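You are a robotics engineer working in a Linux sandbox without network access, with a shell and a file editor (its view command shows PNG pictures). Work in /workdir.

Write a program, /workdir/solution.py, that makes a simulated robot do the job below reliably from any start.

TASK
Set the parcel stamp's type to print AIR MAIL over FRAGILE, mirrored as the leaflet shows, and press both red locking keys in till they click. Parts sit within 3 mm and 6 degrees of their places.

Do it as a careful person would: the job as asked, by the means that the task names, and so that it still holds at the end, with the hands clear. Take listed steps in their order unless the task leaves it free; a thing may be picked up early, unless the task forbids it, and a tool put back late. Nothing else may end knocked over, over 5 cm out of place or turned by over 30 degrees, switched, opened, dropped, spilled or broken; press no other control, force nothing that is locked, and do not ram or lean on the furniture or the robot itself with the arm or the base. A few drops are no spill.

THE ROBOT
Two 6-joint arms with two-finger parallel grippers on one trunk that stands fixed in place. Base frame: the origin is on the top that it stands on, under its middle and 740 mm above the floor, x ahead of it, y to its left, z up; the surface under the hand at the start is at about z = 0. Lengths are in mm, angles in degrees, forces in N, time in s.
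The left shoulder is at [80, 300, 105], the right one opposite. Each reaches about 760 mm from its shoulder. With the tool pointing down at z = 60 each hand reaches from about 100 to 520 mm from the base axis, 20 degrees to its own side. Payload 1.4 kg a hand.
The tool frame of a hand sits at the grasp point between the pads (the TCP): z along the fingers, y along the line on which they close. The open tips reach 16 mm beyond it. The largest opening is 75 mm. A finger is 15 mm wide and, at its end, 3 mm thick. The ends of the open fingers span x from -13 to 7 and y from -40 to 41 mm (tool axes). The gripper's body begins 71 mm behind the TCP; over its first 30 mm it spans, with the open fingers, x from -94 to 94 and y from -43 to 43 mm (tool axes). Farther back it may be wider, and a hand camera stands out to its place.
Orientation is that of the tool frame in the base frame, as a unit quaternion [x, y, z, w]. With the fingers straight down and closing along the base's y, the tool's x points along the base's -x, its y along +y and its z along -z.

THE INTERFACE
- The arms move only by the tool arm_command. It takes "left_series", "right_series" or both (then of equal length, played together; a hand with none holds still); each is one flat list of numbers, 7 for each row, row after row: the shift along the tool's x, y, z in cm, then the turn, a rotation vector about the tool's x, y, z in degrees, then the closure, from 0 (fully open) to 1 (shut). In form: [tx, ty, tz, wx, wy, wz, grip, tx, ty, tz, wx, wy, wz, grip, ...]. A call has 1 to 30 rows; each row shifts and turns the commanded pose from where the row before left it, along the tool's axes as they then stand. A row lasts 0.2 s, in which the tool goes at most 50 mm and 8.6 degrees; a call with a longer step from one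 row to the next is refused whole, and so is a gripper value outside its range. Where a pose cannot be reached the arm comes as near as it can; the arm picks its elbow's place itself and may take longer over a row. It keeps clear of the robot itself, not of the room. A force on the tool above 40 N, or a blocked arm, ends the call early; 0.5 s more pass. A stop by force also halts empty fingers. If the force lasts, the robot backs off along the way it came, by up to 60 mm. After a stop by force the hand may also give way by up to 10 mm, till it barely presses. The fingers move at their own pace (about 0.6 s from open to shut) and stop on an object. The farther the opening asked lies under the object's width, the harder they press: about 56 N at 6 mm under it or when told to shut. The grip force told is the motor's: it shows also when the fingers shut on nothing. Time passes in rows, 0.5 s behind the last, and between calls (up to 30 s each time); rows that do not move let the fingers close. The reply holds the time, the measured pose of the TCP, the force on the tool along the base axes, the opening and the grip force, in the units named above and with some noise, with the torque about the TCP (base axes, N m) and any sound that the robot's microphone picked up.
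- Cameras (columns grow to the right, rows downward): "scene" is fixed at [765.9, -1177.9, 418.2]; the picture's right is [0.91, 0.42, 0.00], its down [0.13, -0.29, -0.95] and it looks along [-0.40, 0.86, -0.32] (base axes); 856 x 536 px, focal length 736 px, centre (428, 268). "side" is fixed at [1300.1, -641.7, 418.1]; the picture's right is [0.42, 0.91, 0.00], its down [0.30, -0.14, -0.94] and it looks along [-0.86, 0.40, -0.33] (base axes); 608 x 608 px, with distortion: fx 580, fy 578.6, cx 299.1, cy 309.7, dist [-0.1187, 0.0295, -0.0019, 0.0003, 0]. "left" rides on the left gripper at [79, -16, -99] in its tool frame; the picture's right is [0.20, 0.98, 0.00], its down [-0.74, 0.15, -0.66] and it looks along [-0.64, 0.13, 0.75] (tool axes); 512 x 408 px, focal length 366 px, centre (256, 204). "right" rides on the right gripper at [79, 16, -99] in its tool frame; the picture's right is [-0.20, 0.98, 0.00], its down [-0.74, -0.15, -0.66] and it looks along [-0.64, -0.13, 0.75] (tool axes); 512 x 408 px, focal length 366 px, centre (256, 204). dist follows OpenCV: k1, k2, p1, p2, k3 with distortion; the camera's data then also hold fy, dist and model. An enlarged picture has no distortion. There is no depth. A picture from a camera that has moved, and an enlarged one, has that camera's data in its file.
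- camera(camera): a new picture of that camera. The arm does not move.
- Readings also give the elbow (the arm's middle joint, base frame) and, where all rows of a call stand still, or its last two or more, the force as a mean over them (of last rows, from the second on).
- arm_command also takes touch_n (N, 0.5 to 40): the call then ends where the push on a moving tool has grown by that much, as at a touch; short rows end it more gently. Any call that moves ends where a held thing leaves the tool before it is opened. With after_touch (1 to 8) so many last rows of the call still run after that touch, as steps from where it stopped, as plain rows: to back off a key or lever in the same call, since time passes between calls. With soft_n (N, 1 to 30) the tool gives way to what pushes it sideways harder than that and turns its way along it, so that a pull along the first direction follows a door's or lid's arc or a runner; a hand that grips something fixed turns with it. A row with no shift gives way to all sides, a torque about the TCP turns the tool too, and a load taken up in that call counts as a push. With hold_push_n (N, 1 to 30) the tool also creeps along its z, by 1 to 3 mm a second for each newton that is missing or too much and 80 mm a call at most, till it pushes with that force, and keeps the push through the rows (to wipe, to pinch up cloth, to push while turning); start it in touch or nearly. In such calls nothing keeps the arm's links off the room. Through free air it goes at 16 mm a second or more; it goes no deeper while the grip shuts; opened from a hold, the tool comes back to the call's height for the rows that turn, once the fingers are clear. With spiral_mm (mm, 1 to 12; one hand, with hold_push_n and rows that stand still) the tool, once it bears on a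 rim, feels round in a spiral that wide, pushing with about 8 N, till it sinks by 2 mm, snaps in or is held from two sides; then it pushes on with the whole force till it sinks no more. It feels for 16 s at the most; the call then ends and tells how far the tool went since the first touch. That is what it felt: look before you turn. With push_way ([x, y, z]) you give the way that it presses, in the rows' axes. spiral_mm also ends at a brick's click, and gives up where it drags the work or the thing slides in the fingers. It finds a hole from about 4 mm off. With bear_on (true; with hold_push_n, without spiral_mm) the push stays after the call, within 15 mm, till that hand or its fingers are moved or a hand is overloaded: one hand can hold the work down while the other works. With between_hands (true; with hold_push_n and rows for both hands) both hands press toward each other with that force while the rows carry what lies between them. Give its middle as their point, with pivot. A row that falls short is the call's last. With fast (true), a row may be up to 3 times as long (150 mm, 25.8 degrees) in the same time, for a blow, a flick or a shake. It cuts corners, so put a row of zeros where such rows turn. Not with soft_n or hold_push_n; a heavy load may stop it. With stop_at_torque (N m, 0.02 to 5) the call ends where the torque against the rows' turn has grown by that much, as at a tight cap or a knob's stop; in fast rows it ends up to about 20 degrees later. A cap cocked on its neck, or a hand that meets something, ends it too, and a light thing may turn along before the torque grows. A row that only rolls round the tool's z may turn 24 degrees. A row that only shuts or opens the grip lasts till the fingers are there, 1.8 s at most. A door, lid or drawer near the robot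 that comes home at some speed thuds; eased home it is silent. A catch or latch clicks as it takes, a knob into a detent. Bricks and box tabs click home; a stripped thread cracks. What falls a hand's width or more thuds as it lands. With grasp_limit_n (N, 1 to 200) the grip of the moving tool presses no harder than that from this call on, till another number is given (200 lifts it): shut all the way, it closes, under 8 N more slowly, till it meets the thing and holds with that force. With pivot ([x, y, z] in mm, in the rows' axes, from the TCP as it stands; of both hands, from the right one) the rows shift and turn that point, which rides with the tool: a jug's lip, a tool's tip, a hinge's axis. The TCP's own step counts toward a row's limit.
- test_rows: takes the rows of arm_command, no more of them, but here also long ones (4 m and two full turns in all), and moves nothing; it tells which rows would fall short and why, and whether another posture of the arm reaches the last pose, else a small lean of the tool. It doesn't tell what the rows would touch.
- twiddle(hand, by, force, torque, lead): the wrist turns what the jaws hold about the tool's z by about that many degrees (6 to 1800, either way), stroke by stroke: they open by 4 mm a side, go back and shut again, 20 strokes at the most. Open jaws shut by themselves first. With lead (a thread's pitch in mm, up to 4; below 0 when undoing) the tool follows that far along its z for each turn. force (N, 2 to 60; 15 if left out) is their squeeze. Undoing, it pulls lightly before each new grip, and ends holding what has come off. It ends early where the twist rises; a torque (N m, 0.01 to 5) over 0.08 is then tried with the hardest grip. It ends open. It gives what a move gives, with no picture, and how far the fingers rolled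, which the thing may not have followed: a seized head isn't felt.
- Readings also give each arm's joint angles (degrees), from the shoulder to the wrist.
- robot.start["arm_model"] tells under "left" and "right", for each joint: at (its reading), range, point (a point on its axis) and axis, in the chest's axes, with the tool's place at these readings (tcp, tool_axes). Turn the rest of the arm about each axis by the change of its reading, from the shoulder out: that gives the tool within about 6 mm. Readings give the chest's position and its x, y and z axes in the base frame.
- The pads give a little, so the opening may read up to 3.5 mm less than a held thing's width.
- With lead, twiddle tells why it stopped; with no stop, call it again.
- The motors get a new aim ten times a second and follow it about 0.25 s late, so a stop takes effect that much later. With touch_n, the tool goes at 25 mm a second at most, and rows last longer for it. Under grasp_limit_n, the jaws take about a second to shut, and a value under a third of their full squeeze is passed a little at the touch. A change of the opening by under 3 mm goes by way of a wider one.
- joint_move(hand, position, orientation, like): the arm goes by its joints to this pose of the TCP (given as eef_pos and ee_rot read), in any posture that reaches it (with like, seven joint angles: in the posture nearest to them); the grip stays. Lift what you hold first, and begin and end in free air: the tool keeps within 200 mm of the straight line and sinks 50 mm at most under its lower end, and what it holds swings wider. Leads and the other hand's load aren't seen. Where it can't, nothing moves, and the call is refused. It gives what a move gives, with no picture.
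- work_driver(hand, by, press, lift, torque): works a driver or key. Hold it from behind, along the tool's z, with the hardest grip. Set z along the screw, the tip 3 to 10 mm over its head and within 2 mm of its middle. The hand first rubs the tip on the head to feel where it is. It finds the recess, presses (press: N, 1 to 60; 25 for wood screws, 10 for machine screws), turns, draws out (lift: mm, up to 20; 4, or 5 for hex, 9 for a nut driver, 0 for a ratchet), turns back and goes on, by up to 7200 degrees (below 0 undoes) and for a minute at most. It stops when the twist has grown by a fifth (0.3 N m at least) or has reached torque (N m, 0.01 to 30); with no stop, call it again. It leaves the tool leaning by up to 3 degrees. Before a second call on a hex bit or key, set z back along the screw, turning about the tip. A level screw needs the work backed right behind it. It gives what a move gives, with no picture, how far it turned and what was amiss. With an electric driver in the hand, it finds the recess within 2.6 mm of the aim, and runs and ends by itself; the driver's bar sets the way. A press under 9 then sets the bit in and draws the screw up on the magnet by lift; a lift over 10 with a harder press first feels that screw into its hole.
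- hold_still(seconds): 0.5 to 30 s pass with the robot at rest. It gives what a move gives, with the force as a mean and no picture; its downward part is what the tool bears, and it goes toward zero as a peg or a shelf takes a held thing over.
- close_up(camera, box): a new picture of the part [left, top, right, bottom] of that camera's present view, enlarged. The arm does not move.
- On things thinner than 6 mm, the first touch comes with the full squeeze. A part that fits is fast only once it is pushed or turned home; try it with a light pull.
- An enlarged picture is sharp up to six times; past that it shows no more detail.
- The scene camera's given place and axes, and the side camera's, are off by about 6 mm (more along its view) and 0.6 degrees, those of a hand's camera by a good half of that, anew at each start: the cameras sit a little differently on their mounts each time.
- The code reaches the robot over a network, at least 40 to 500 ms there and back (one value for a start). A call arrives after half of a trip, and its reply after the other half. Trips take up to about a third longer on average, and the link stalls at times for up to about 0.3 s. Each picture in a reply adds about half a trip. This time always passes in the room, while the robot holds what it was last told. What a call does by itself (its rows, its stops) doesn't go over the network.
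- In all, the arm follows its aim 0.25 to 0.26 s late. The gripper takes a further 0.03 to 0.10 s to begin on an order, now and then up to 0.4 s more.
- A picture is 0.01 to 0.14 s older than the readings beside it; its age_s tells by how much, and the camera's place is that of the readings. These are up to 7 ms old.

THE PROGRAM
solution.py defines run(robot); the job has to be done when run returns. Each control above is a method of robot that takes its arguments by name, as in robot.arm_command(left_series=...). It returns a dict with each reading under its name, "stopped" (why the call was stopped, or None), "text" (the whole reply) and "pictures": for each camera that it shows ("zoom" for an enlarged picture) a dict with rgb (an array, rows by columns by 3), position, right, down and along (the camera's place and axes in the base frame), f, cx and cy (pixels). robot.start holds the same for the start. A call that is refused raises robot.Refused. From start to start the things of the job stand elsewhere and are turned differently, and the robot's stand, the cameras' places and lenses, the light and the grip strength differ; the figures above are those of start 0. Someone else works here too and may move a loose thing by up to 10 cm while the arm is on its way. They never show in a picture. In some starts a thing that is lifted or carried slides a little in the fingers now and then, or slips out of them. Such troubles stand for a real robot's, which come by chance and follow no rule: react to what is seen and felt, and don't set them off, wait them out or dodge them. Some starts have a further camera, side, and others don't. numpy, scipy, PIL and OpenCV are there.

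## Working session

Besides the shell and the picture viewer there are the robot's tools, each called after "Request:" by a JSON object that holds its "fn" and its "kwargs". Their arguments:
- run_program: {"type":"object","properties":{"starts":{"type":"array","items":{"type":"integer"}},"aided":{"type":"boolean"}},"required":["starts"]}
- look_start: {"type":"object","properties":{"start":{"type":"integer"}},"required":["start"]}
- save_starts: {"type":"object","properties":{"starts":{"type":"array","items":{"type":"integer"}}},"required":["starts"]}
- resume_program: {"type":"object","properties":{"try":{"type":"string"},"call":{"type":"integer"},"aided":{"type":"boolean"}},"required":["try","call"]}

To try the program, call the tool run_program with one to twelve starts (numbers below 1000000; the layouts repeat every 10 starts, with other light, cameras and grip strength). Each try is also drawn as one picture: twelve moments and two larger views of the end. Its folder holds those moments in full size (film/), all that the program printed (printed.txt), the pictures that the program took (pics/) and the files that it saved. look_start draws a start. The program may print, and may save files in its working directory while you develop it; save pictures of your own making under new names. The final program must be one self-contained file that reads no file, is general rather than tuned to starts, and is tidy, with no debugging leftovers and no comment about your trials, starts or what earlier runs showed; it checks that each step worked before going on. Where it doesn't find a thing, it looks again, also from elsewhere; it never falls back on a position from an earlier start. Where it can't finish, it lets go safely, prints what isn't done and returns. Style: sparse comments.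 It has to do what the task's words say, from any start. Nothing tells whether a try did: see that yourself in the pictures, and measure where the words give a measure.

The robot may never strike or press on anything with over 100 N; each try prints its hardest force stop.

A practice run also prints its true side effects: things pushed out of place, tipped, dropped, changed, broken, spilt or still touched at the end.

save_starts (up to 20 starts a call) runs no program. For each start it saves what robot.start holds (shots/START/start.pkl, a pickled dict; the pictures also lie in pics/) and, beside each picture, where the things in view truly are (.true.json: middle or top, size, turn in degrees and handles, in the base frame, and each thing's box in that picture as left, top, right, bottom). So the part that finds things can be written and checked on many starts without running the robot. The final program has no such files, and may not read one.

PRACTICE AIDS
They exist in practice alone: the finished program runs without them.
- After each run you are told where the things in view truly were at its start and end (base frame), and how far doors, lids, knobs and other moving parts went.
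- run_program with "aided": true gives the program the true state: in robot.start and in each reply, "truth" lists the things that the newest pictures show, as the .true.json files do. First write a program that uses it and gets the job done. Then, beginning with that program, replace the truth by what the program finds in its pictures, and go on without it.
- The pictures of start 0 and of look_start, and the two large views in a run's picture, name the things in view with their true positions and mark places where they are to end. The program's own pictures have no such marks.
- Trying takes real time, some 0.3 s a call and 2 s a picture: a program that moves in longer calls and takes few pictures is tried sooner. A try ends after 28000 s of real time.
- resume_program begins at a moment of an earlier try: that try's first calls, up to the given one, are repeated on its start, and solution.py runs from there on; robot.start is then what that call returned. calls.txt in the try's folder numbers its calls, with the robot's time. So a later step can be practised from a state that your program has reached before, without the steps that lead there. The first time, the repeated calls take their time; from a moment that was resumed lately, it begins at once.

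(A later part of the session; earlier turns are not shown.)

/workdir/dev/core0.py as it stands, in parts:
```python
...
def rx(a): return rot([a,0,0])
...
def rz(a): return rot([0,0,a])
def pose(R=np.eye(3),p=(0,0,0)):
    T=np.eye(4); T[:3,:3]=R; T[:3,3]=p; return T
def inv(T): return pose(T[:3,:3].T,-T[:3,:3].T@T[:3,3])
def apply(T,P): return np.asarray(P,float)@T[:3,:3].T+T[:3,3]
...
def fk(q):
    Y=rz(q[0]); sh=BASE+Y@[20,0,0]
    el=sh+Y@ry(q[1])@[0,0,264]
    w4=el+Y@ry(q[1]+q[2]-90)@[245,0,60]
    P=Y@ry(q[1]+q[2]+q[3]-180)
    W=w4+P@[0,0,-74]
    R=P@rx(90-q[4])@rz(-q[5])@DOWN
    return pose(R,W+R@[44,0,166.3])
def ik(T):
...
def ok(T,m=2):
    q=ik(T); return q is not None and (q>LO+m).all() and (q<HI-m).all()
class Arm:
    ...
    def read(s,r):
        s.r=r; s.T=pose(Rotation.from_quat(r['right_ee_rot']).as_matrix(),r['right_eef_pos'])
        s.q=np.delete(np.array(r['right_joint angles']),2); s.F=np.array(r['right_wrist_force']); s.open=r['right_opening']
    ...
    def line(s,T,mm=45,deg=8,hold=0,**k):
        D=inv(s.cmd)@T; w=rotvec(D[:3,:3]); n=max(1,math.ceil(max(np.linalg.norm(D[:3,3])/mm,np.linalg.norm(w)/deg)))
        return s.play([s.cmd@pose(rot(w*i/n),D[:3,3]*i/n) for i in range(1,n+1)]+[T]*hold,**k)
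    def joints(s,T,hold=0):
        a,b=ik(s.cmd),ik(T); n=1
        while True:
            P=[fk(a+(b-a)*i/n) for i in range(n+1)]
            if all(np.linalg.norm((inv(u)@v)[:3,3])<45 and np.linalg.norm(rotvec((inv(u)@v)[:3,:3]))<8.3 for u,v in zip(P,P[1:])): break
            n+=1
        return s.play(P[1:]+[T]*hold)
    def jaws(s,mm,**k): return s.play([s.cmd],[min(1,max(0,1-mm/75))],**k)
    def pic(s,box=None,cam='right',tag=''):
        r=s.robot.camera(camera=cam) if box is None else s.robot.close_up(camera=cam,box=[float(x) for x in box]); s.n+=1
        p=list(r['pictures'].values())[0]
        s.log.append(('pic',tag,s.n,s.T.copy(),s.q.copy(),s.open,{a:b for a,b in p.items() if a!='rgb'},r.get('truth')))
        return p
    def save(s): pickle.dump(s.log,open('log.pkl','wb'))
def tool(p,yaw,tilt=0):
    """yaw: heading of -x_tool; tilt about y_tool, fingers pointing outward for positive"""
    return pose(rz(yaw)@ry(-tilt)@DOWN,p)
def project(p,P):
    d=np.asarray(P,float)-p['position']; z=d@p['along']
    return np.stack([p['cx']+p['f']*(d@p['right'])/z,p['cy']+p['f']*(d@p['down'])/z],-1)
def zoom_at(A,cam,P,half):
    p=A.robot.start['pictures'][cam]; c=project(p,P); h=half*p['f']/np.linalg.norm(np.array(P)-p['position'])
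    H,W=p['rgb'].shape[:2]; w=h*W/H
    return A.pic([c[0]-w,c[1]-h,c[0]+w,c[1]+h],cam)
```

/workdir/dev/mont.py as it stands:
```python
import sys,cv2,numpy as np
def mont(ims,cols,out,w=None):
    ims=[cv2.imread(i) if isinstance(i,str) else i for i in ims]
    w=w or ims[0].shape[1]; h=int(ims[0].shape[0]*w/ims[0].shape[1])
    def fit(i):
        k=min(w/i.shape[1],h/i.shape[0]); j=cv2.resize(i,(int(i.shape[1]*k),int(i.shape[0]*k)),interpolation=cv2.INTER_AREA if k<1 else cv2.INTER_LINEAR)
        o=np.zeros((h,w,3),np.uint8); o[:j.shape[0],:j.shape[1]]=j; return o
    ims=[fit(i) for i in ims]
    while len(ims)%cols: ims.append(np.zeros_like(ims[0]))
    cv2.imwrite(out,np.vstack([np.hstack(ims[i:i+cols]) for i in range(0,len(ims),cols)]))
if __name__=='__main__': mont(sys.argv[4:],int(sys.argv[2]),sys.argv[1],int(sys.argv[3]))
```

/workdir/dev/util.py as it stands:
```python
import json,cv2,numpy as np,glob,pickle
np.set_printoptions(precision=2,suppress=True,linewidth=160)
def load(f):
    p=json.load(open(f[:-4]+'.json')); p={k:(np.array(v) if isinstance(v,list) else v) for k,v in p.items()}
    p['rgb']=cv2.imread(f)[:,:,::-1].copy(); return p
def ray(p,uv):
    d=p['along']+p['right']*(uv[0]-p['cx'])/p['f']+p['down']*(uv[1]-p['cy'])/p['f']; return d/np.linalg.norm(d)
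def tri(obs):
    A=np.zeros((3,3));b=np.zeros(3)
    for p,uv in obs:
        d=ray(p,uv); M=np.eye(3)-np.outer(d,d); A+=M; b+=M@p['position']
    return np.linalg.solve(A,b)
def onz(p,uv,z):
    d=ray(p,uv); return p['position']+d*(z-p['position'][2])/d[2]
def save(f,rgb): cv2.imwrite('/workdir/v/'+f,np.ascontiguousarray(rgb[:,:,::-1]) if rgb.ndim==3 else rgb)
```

View /workdir/v/a.png

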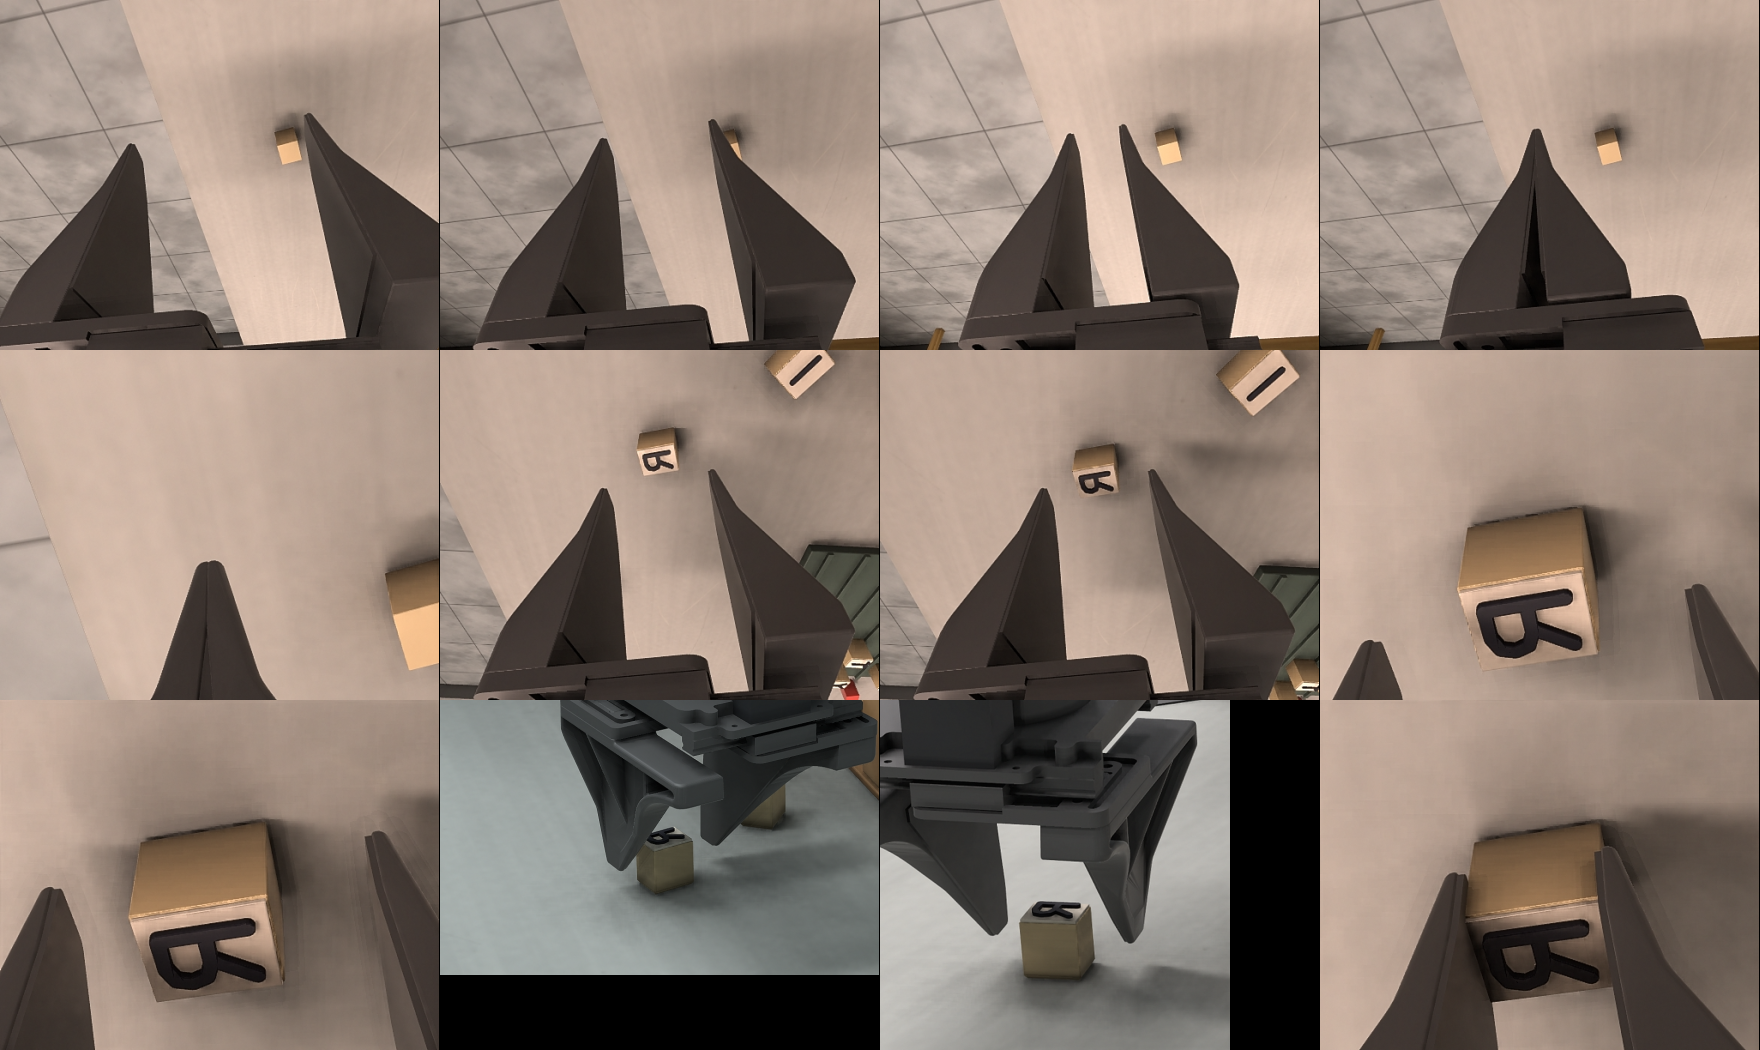

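View /workdir/v/b.png

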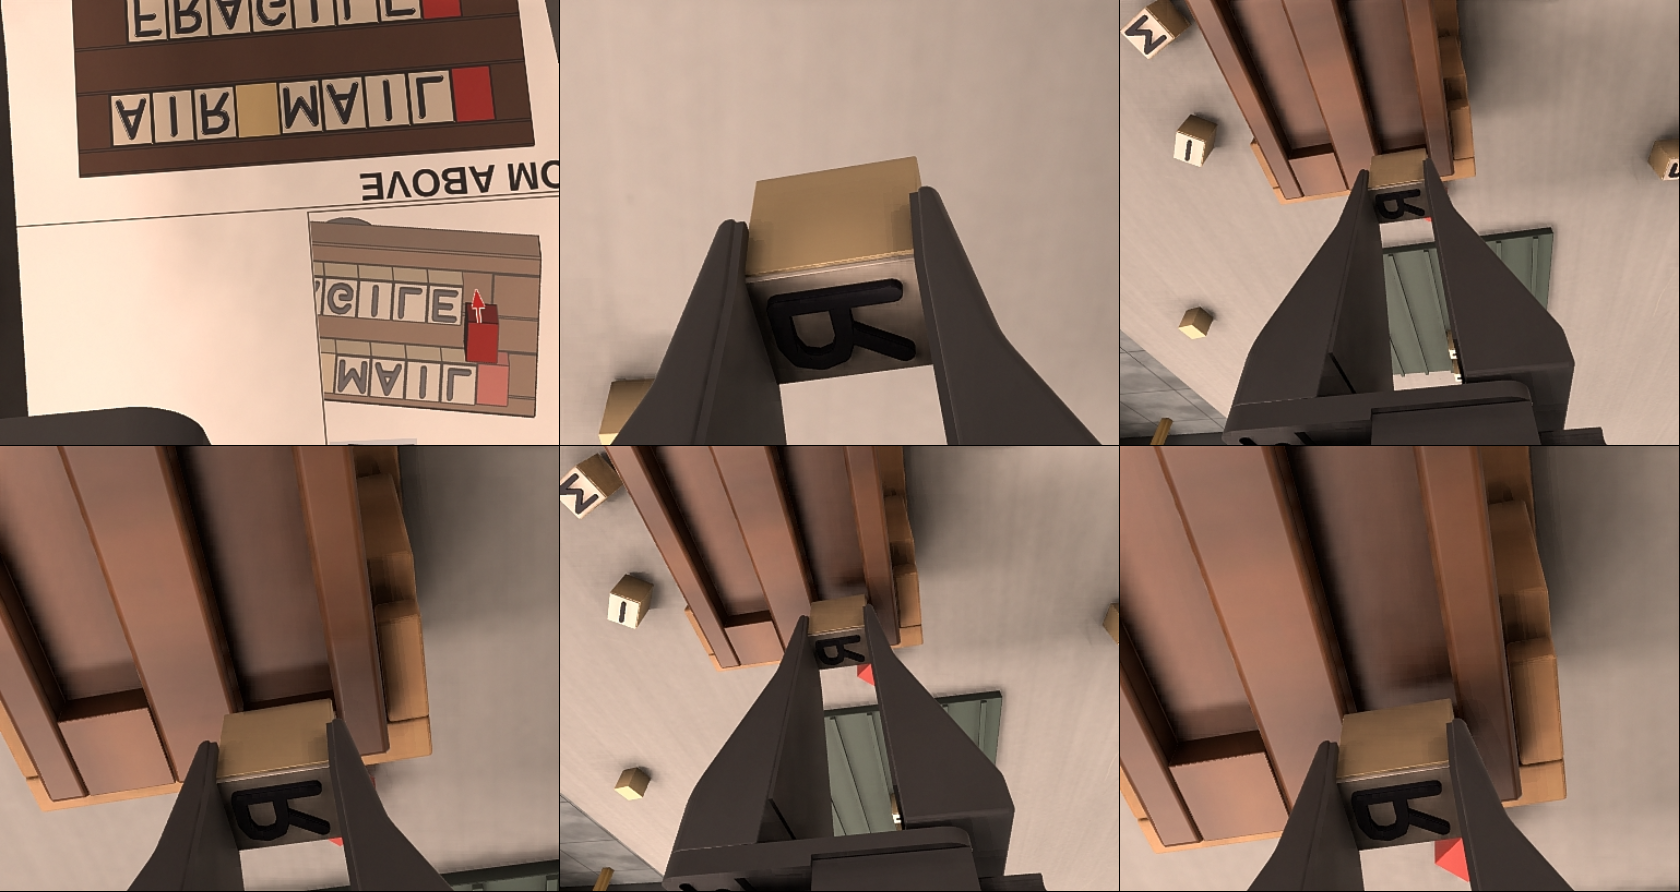

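```bash
cd /workdir/dev; cat > e5.py <<'EOF'
def run(robot):
    A=Arm(robot)
    A.line(tool([300,-300,200],0,10))
    A.joints(tool([230,-600,150],-60))
    A.joints(tool([230,-600,60],-0),hold=2)
    print(A.q)
    for o in (75,22):
        A.jaws(o)
        for cam in ('scene','side'): zoom_at(A,cam,[230,-600,130],130)
    A.line(tool([230,-600,60],-90),hold=2)
    for cam in ('scene','side'): zoom_at(A,cam,[230,-600,130],130)
    for cam in ('scene','side'): A.pic(None,cam)
    A.save()
EOF
cat core0.py e5.py > ../solution.py; python3 -c "
import pickle
for e in pickle.load(open('../runs/007_start0/log.pkl','rb')):
    if e[0]=='pic' and e[-1]:
        for t in e[-1]:
            if 'type' not in t['name'] and 'key' not in t['name']: print(e[1],len(e[-1]),t)
"
```

```text
(no output)
```

Request:
{"fn": "run_program", "kwargs": {"starts": [0]}}

```text
start 0: the program crashed; ended at 8 s after 6 calls; force stops 0; side effects: none; picture: runs/008_start0/film.png
truly, at the start (base frame, mm): letter a type block middle [100.0, -38.0, 12.0], turned -82.0 degrees; letter a type block middle [325.0, 181.0, 12.0], turned 74.0 degrees; letter i type block middle [236.0, -297.0, 12.0], turned 5.0 degrees; letter i type block middle [384.0, -64.0, 12.0], turned 125.0 degrees; letter i type block middle [363.0, -385.0, 12.0], turned 8.0 degrees; letter r type block middle [736.0, -264.0, 12.0], turned -28.0 degrees; letter r type block middle [354.0, -463.0, 12.0], turned 149.0 degrees; blank type block middle [416.0, -588.0, 11.0], turned -126.0 degrees; letter m type block middle [330.0, -331.0, 12.0], turned 155.0 degrees; letter l type block middle [457.0, -196.0, 12.0], turned -30.0 degrees; letter l type block middle [612.0, -231.0, 12.0], turned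 -49.0 degrees; letter f type block middle [64.0, -161.0, 12.0], turned -7.0 degrees; letter g type block middle [65.0, -82.0, 12.0], turned -13.0 degrees; letter e type block middle [142.0, 84.0, 12.0], turned -81.0 degrees; locking key middle [508.0, -342.0, 10.0], turned -2.0 degrees; locking key middle [741.0, -504.0, 10.0], turned -115.0 degrees
truly, at the end (base frame, mm): letter a type block middle [100.0, -38.0, 12.0], turned -82.0 degrees; letter a type block middle [325.0, 181.0, 12.0], turned 74.0 degrees; letter i type block middle [236.0, -297.0, 12.0], turned 5.0 degrees; letter i type block middle [384.0, -64.0, 12.0], turned 125.0 degrees; letter i type block middle [363.0, -385.0, 12.0], turned 8.0 degrees; letter r type block middle [736.0, -264.0, 12.0], turned -28.0 degrees; letter r type block middle [354.0, -463.0, 12.0], turned 149.0 degrees; blank type block middle [416.0, -588.0, 11.0], turned -126.0 degrees; letter m type block middle [330.0, -331.0, 12.0], turned 155.0 degrees; letter l type block middle [457.0, -196.0, 12.0], turned -30.0 degrees; letter l type block middle [612.0, -231.0, 12.0], turned -49.0 degrees; letter f type block middle [64.0, -161.0, 12.0], turned -7.0 degrees; letter g type block middle [65.0, -82.0, 12.0], turned -13.0 degrees; letter e type block middle [142.0, 84.0, 12.0], turned -81.0 degrees; locking key middle [508.0, -342.0, 10.0], turned -2.0 degrees; locking key middle [741.0, -504.0, 10.0], turned -115.0 degrees
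[-54.4  22.7  92.3  65.4  90.1 -54.1]
Traceback (most recent call last):
  File "solution.py", line 88, in run
    for cam in ('scene','side'): zoom_at(A,cam,[230,-600,130],130)
                                 ~~~~~~~^^^^^^^^^^^^^^^^^^^^^^^^^^
  File "solution.py", line 79, in zoom_at
    return A.pic([c[0]-w,c[1]-h,c[0]+w,c[1]+h],cam)
           ~~~~~^^^^^^^^^^^^^^^^^^^^^^^^^^^^^^^^^^^
  File "solution.py", line 65, in pic
    r=s.robot.camera(camera=cam) if box is None else s.robot.close_up(camera=cam,box=[float(x) for x in box]); s.n+=1
                                                     ~~~~~~~~~~~~~~~~^^^^^^^^^^^^^^^^^^^^^^^^^^^^^^^^^^^^^^^^
Refused: -3.542790689201979 is not a number from 0 to 608
```

```bash
cd /workdir; ls runs/008*/pics/*.png | xargs -n1 basename | tr '\n' ' '; python3 dev/mont.py v/a.png 2 856 $(ls runs/008*/pics/*zoom.png | sed -n '3,6p')
```

```text
000_left.png 000_right.png 000_scene.png 000_side.png 006_zoom.png Traceback (most recent call last):
  File "/workdir/dev/mont.py", line 11, in <module>
    if __name__=='__main__': mont(sys.argv[4:],int(sys.argv[2]),sys.argv[1],int(sys.argv[3]))
                             ~~~~^^^^^^^^^^^^^^^^^^^^^^^^^^^^^^^^^^^^^^^^^^^^^^^^^^^^^^^^^^^^
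  File "/workdir/dev/mont.py", line 4, in mont
    w=w or ims[0].shape[1]; h=int(ims[0].shape[0]*w/ims[0].shape[1])
                                  ~~~^^^
IndexError: list index out of range
```

View /workdir/v/a.png

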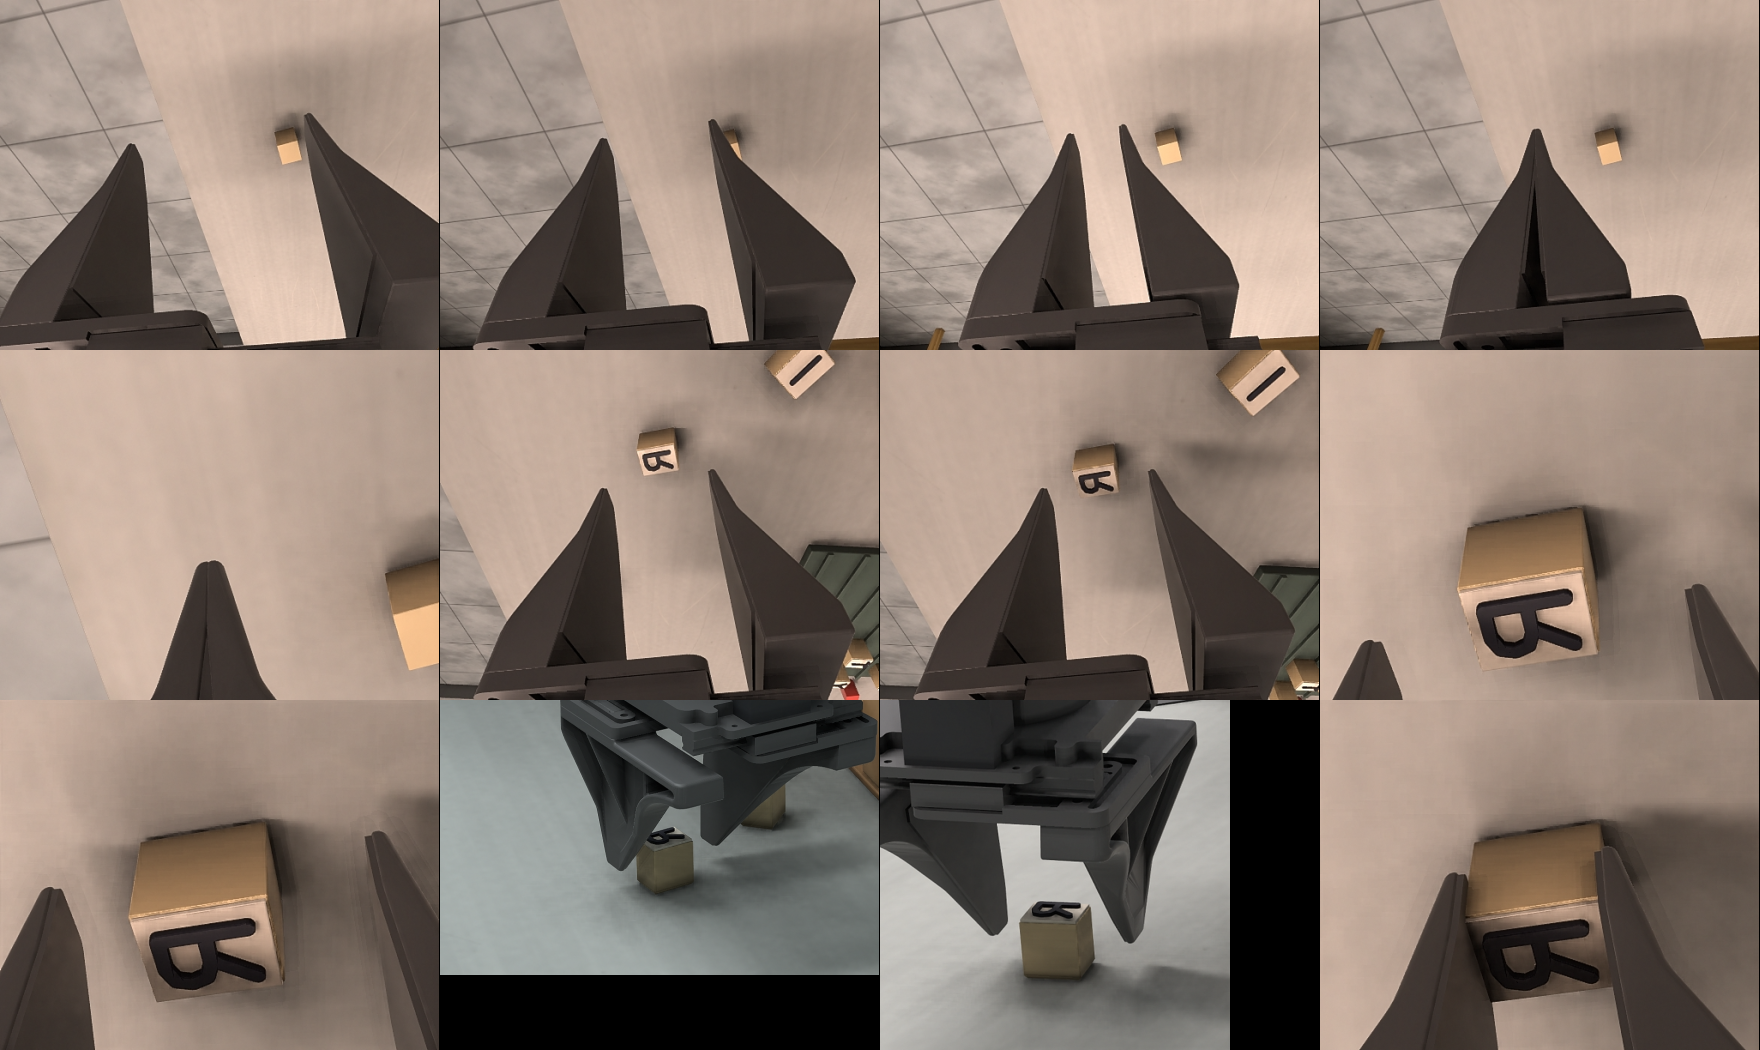

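```bash
cd /workdir/dev; python3 - <<'EOF'
s=open('core0.py').read()
s=s.replace("    return A.pic([c[0]-w,c[1]-h,c[0]+w,c[1]+h],cam)","    c=np.clip(c,[w,h],[W-w,H-h]); return A.pic(np.clip([c[0]-w,c[1]-h,c[0]+w,c[1]+h],0,[W,H,W,H]),cam)")
open('core0.py','w').write(s)
EOF
cat > e5.py <<'EOF'
def facing(C,P,ax):
    v=P-C; v/=np.linalg.norm(v); z=np.array([0,0,-1.]); z-=v*(z@v); z/=np.linalg.norm(z)
    R=np.column_stack([np.cross(v,z),v,z]) if ax=='y' else np.column_stack([v,np.cross(z,v),z])
    return pose(R,P+90*z)
def run(robot):
    A=Arm(robot)
    A.line(tool([300,-300,200],0,10))
    C=robot.start['pictures']['scene']['position']; P=np.array([290,-520,200.])
    for ax,o in (('y',22),('x',22),('x',75)):
        T=facing(C,P,ax); print(ok(T)); A.joints(T,hold=2); A.jaws(o); zoom_at(A,'scene',P,130)
    A.joints(fk([-80,0,92,70,90,0]))
    for cam in ('scene','side'): A.pic(None,cam)
    A.save()
EOF
cat core0.py e5.py > ../solution.py; cd ..; python3 -c "
from solution import *
for ax in 'yx': print(ik(facing(np.array([766,-1178,418.]),np.array([290,-520,200.]),ax)))"
```

```text
[-35.04413473   4.54142994 104.39449719  56.82870943  94.85995462
 -71.53349288]
[-44.41607014  10.82704993  94.67482914  59.6776352   92.50403294
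   9.37606933]
```

Request:
{"fn": "run_program", "kwargs": {"starts": [0]}}

```text
start 0: the program ran to its end; ended at 15 s after 13 calls; force stops 0; side effects: none; picture: runs/009_start0/film.png
truly, at the start (base frame, mm): letter a type block middle [100.0, -38.0, 12.0], turned -82.0 degrees; letter a type block middle [325.0, 181.0, 12.0], turned 74.0 degrees; letter i type block middle [236.0, -297.0, 12.0], turned 5.0 degrees; letter i type block middle [384.0, -64.0, 12.0], turned 125.0 degrees; letter i type block middle [363.0, -385.0, 12.0], turned 8.0 degrees; letter r type block middle [736.0, -264.0, 12.0], turned -28.0 degrees; letter r type block middle [354.0, -463.0, 12.0], turned 149.0 degrees; blank type block middle [416.0, -588.0, 11.0], turned -126.0 degrees; letter m type block middle [330.0, -331.0, 12.0], turned 155.0 degrees; letter l type block middle [457.0, -196.0, 12.0], turned -30.0 degrees; letter l type block middle [612.0, -231.0, 12.0], turned -49.0 degrees; letter f type block middle [64.0, -161.0, 12.0], turned -7.0 degrees; letter g type block middle [65.0, -82.0, 12.0], turned -13.0 degrees; letter e type block middle [142.0, 84.0, 12.0], turned -81.0 degrees; locking key middle [508.0, -342.0, 10.0], turned -2.0 degrees; locking key middle [741.0, -504.0, 10.0], turned -115.0 degrees
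truly, at the end (base frame, mm): letter a type block middle [100.0, -38.0, 12.0], turned -82.0 degrees; letter a type block middle [325.0, 181.0, 12.0], turned 74.0 degrees; letter i type block middle [236.0, -297.0, 12.0], turned 5.0 degrees; letter i type block middle [384.0, -64.0, 12.0], turned 125.0 degrees; letter i type block middle [363.0, -385.0, 12.0], turned 8.0 degrees; letter r type block middle [736.0, -264.0, 12.0], turned -28.0 degrees; letter r type block middle [354.0, -463.0, 12.0], turned 149.0 degrees; blank type block middle [416.0, -588.0, 11.0], turned -126.0 degrees; letter m type block middle [330.0, -331.0, 12.0], turned 155.0 degrees; letter l type block middle [457.0, -196.0, 12.0], turned -30.0 degrees; letter l type block middle [612.0, -231.0, 12.0], turned -49.0 degrees; letter f type block middle [64.0, -161.0, 12.0], turned -7.0 degrees; letter g type block middle [65.0, -82.0, 12.0], turned -13.0 degrees; letter e type block middle [142.0, 84.0, 12.0], turned -81.0 degrees; locking key middle [508.0, -342.0, 10.0], turned -2.0 degrees; locking key middle [741.0, -504.0, 10.0], turned -115.0 degrees
True
True
True
```

```bash
cd /workdir/dev; python3 -c "
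from util import *; from core0 import *
L=[e for e in pickle.load(open('../runs/009_start0/log.pkl','rb')) if e[0]=='pic']
F=sorted(glob.glob('../runs/009_start0/pics/*zoom.png')); out=[]
for e,f,ax in zip(L,F,(0,1,1)):
    p=load(f); T=e[3]; k=2.6
    U,Z=np.meshgrid(np.arange(-110,110,1/k),np.arange(-220,40,1/k)); P=np.zeros(U.shape+(3,)); P[...,ax]=U; P[...,2]=Z
    uv=project(p,apply(T,P)).astype(np.float32); im=cv2.remap(p['rgb'],uv[...,0]-.5,uv[...,1]-.5,cv2.INTER_CUBIC)
    im=(255*(im/255.)**0.6).astype(np.uint8)
    for u in range(-100,101,20):
        cv2.putText(im,str(u),(int((u+110)*k)-12,12),0,0.4,(255,0,0))
        for z in range(-200,40,20): cv2.circle(im,(int((u+110)*k),int((z+220)*k)),2,(255,0,0) if u*z else (0,255,0),-1)
    for z in range(-200,40,20): cv2.putText(im,str(z),(0,int((z+220)*k)+4),0,0.4,(255,0,0))
    out.append(im)
save('a.png',np.hstack(out))
"
```

```text
(no output)
```

View /workdir/v/a.png

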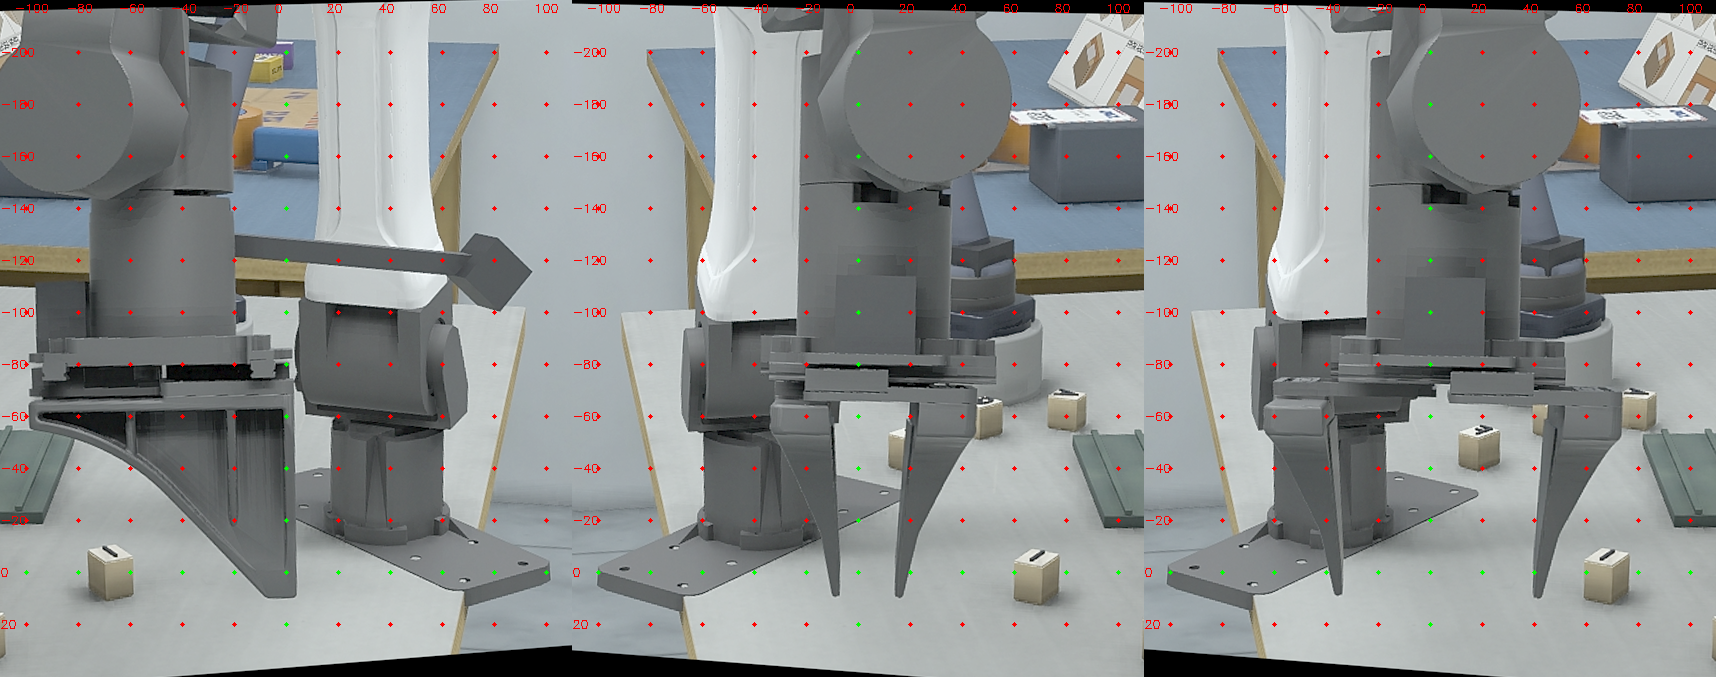

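```bash
cd /workdir/dev; cat >> util.py <<'EOF'
def undist(p):
    if 'dist' not in p: return p
    K=np.array([[p['f'],0,p['cx']-.5],[0,p['fy'],p['cy']-.5],[0,0,1]]); K2=K.copy(); K2[1,1]=p['f']
    q={k:v for k,v in p.items() if k!='dist'}; q['rgb']=cv2.undistort(p['rgb'],K,np.array(p['dist']),None,K2); return q
EOF
python3 -c "
from util import *; from core0 import *
a=load(sorted(glob.glob('../runs/009_start0/pics/*scene.png'))[-1]); b=undist(load(sorted(glob.glob('../runs/009_start0/pics/*side.png'))[-1]))
im=np.zeros((608,856+608,3),np.uint8); im[:536,:856]=a['rgb']; im[:,856:]=b['rgb']; save('a.png',im)"
```

```text
(no output)
```

View /workdir/v/a.png

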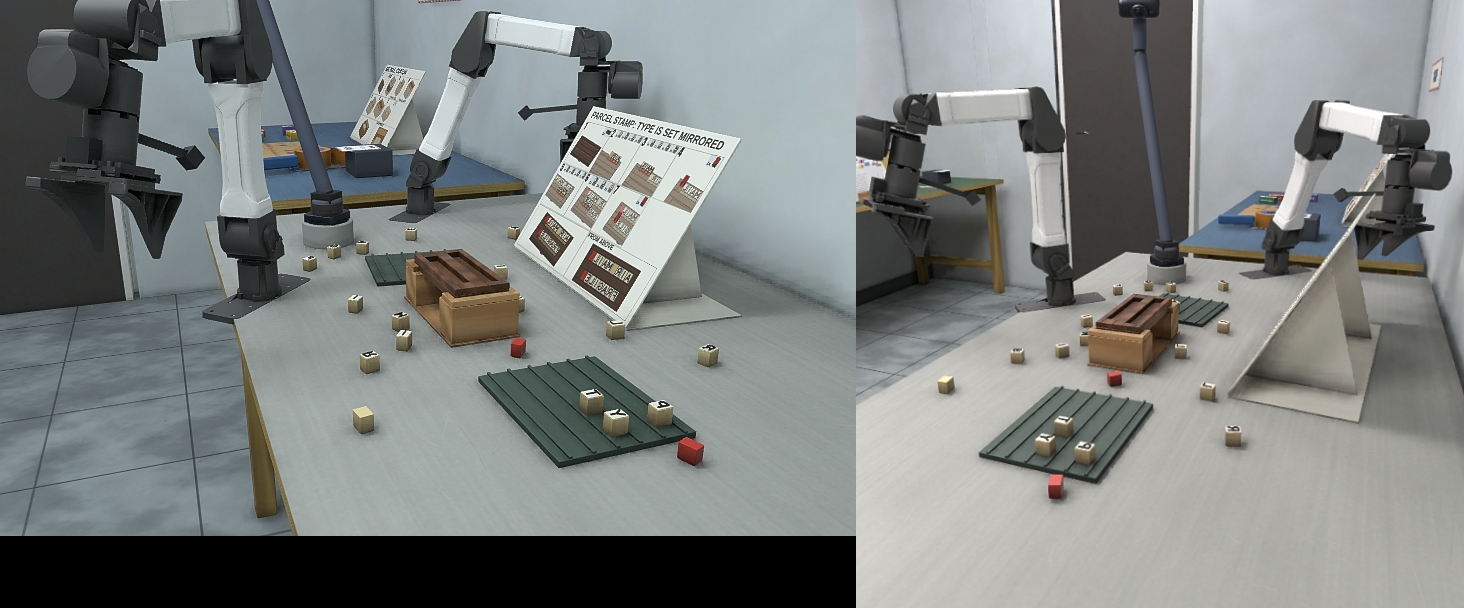

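```bash
cd /workdir/dev; python3 -c "
from util import *; from core0 import *
from scipy.optimize import least_squares
a=load(sorted(glob.glob('../runs/009_start0/pics/*scene.png'))[-1]); b=undist(load(sorted(glob.glob('../runs/009_start0/pics/*side.png'))[-1]))
T=lambda u,v: tri([(a,u),(b,(v[0]-856,v[1]))])
print('mast base top',T((328,224),(1166,263)),'knob',T((324,195),(1165,240)))
r=lambda p,u1,u2,P: np.linalg.norm(np.array(u1)-u2)/2*((P-p['position'])@p['along'])/p['f']
print('rad',r(a,(302,230),(354,230),np.zeros(3)),r(a,(283,100),(303,100),np.zeros(3)))
best=min(((np.linalg.norm(project(a,T((265,2),(1140+(v-40)*0.109,v)))-(265,2)),v) for v in range(0,200)));v=best[1]; print('mast up',T((265,2),(1140+(v-40)*0.109,v)))
print('leaf',T((626,326),(1228,397)),T((741,138),(1388,156)),'foot',T((740,316),(1361,420)))
S=pose(rz(-45),[385,-251,0])
tray=np.array([onz(a,u,8) for u in ((478,377),(593,356),(695,433),(558,463))]); print('tray',apply(inv(S),tray))
print('tray2',apply(inv(S),np.array([onz(a,u,8) for u in ((365,256),(379,283))])))
print('spares',apply(inv(S),np.array([onz(a,u,20) for u in ((591,401),(615,422),(659,413))])))
print('table',apply(inv(S),np.array([onz(a,u,0) for u in ((205,222),(295,530),(856,310),(690,250))])))
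print('plate',np.array([onz(a,u,20) for u in ((203,314),(236,319),(310,279))]))
for f,uv in (('0',((592,107),(741,138),(626,326),(514,246))),('9',((94,146),(297,12),(380,166),(222,318))),('5',((117,89),None,(430,99),(230,235))),('2',((568,53),(752,196),(634,340),None)),('4',((627,97),(791,225),(644,392),(534,233)))):
    p=load(f'../shots/{f}/pics/000_scene.png')
    def res(x):
        X=pose(rz(x[2])@rx(x[5]),[x[0],x[1],0]); w,h=x[3],x[4]
        Q=project(p,apply(X,[(-w/2,h,0),(w/2,h,0),(w/2,0,0),(-w/2,0,0)]))
        return np.concatenate([Q[i]-uv[i] for i in range(4) if uv[i] is not None]+[[0.01*(w-400),0.01*(x[5]-60)]])
    s=least_squares(res,[500,-100,-45,400,300,60]); print(f,s.x,s.cost)
"
```

```text
mast base top [ 7.49 -6.38 43.29] knob [  1.55  -6.78 101.11]
rad 51.26646171397529 19.717869889990496
mast up [-103.8   -10.88  451.24]
leaf [ 618.94 -197.55    3.86] [728.98 -52.05 311.31] foot [760.11 -62.83  -1.28]
tray [[187.41 -51.93   8.  ]
 [184.06 111.64   8.  ]
 [383.55 110.4    8.  ]
 [383.03 -52.58   8.  ]]
tray2 [[-330.9   -50.99    8.  ]
 [-180.05  -68.69    8.  ]]
spares [[305.05  32.3   20.  ]
 [352.74  31.6   20.  ]
 [352.9   86.57  20.  ]]
table [[-715.34 -308.79    0.  ]
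 [ 384.29 -311.39    0.  ]
 [ 166.21  587.35    0.  ]
 [-177.29  554.65    0.  ]]
plate [[  59.57 -424.37   20.  ]
 [ 114.61 -419.44   20.  ]
 [ 114.14 -232.05   20.  ]]
0 [472.83  -7.78 -48.48 419.63 305.33  59.91] 1.093675755780914
9 [ 482.22 -145.49  -85.11  421.98  306.43   60.03] 0.6013428342281699
5 [530.8  -17.29 -49.02 422.15 301.67  58.95] 0.02460730721183829
2 [ 587.42 -124.93  -46.33  422.17  301.56   61.54] 0.024734579844197035
4 [554.54 -78.06 -45.29 415.38 296.48  60.45] 0.8422227246582663
```

```bash
cd /workdir/dev; cat > e6.py <<'EOF'
def polar(az,r,z,tilt): return tool([60+r*math.cos(math.radians(az)),-300+r*math.sin(math.radians(az)),z],az,tilt)
def run(robot):
    A=Arm(robot); rng=np.random.default_rng(1)
    A.line(polar(0,300,170,5))
    A.joints(polar(-60,270,200,10),hold=1); A.pic(None,'scene','fixed')
    if 'side' in robot.start['pictures']: A.pic(None,'side','fixed')
    done=[]
    for (r,z,t),azs in (((270,200,10),(-60,-25,10,45,75)),((330,300,30),(70,40,10,-20)),((170,130,-10),(-30,15,60))):
        for az in azs:
            T=polar(az,r,z,t); assert ok(T),(az,r)
            A.joints(T,hold=1); p=A.pic(tag='survey'); n=0
            for th in A.log[-1][-1] or []:
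                b=th.get('box')
                if b and th['centre'] not in done and 'stamp' not in th['name'] and 20<b[0] and b[2]<492 and 5<b[1] and (b[3]<150 or (200<b[0] and b[2]<360 and b[3]<330)) and n<3:
                    c=np.array([(b[0]+b[2])/2,(b[1]+b[3])/2]); h=max(34,1.7*(b[3]-b[1])); w=h*512/408; c=np.clip(c,[w,h],[512-w,408-h])
                    A.pic(np.clip([c[0]-w,c[1]-h,c[0]+w,c[1]+h],0,[512,408,512,408]),tag='zoom'); done.append(th['centre']); n+=1
    A.joints(polar(10,270,200,10))
    n=0
    while n<14:
        q=np.array([rng.uniform(-25,45),rng.uniform(-15,45),rng.uniform(50,130),rng.uniform(20,86),rng.uniform(60,120),rng.uniform(-110,110)])
        T=fk(q); C=apply(T,[79,16,-99]); d=np.array([330,-255,76])-C; v=T[:3,:3]@[-0.47,-0.1,0.88]
        if T[2,3]<140 or T[2,3]>220 or C[2]<190 or math.hypot(T[0,3]-60,T[1,3]+300)>350 or d@v<0.985*np.linalg.norm(d) or apply(T,[-94,0,-51])[2]<140: continue
        A.joints(T,hold=1); A.pic(tag='calib'); n+=1
    A.save()
EOF
cat core0.py e6.py > ../solution.py
```

```text
(no output)
```

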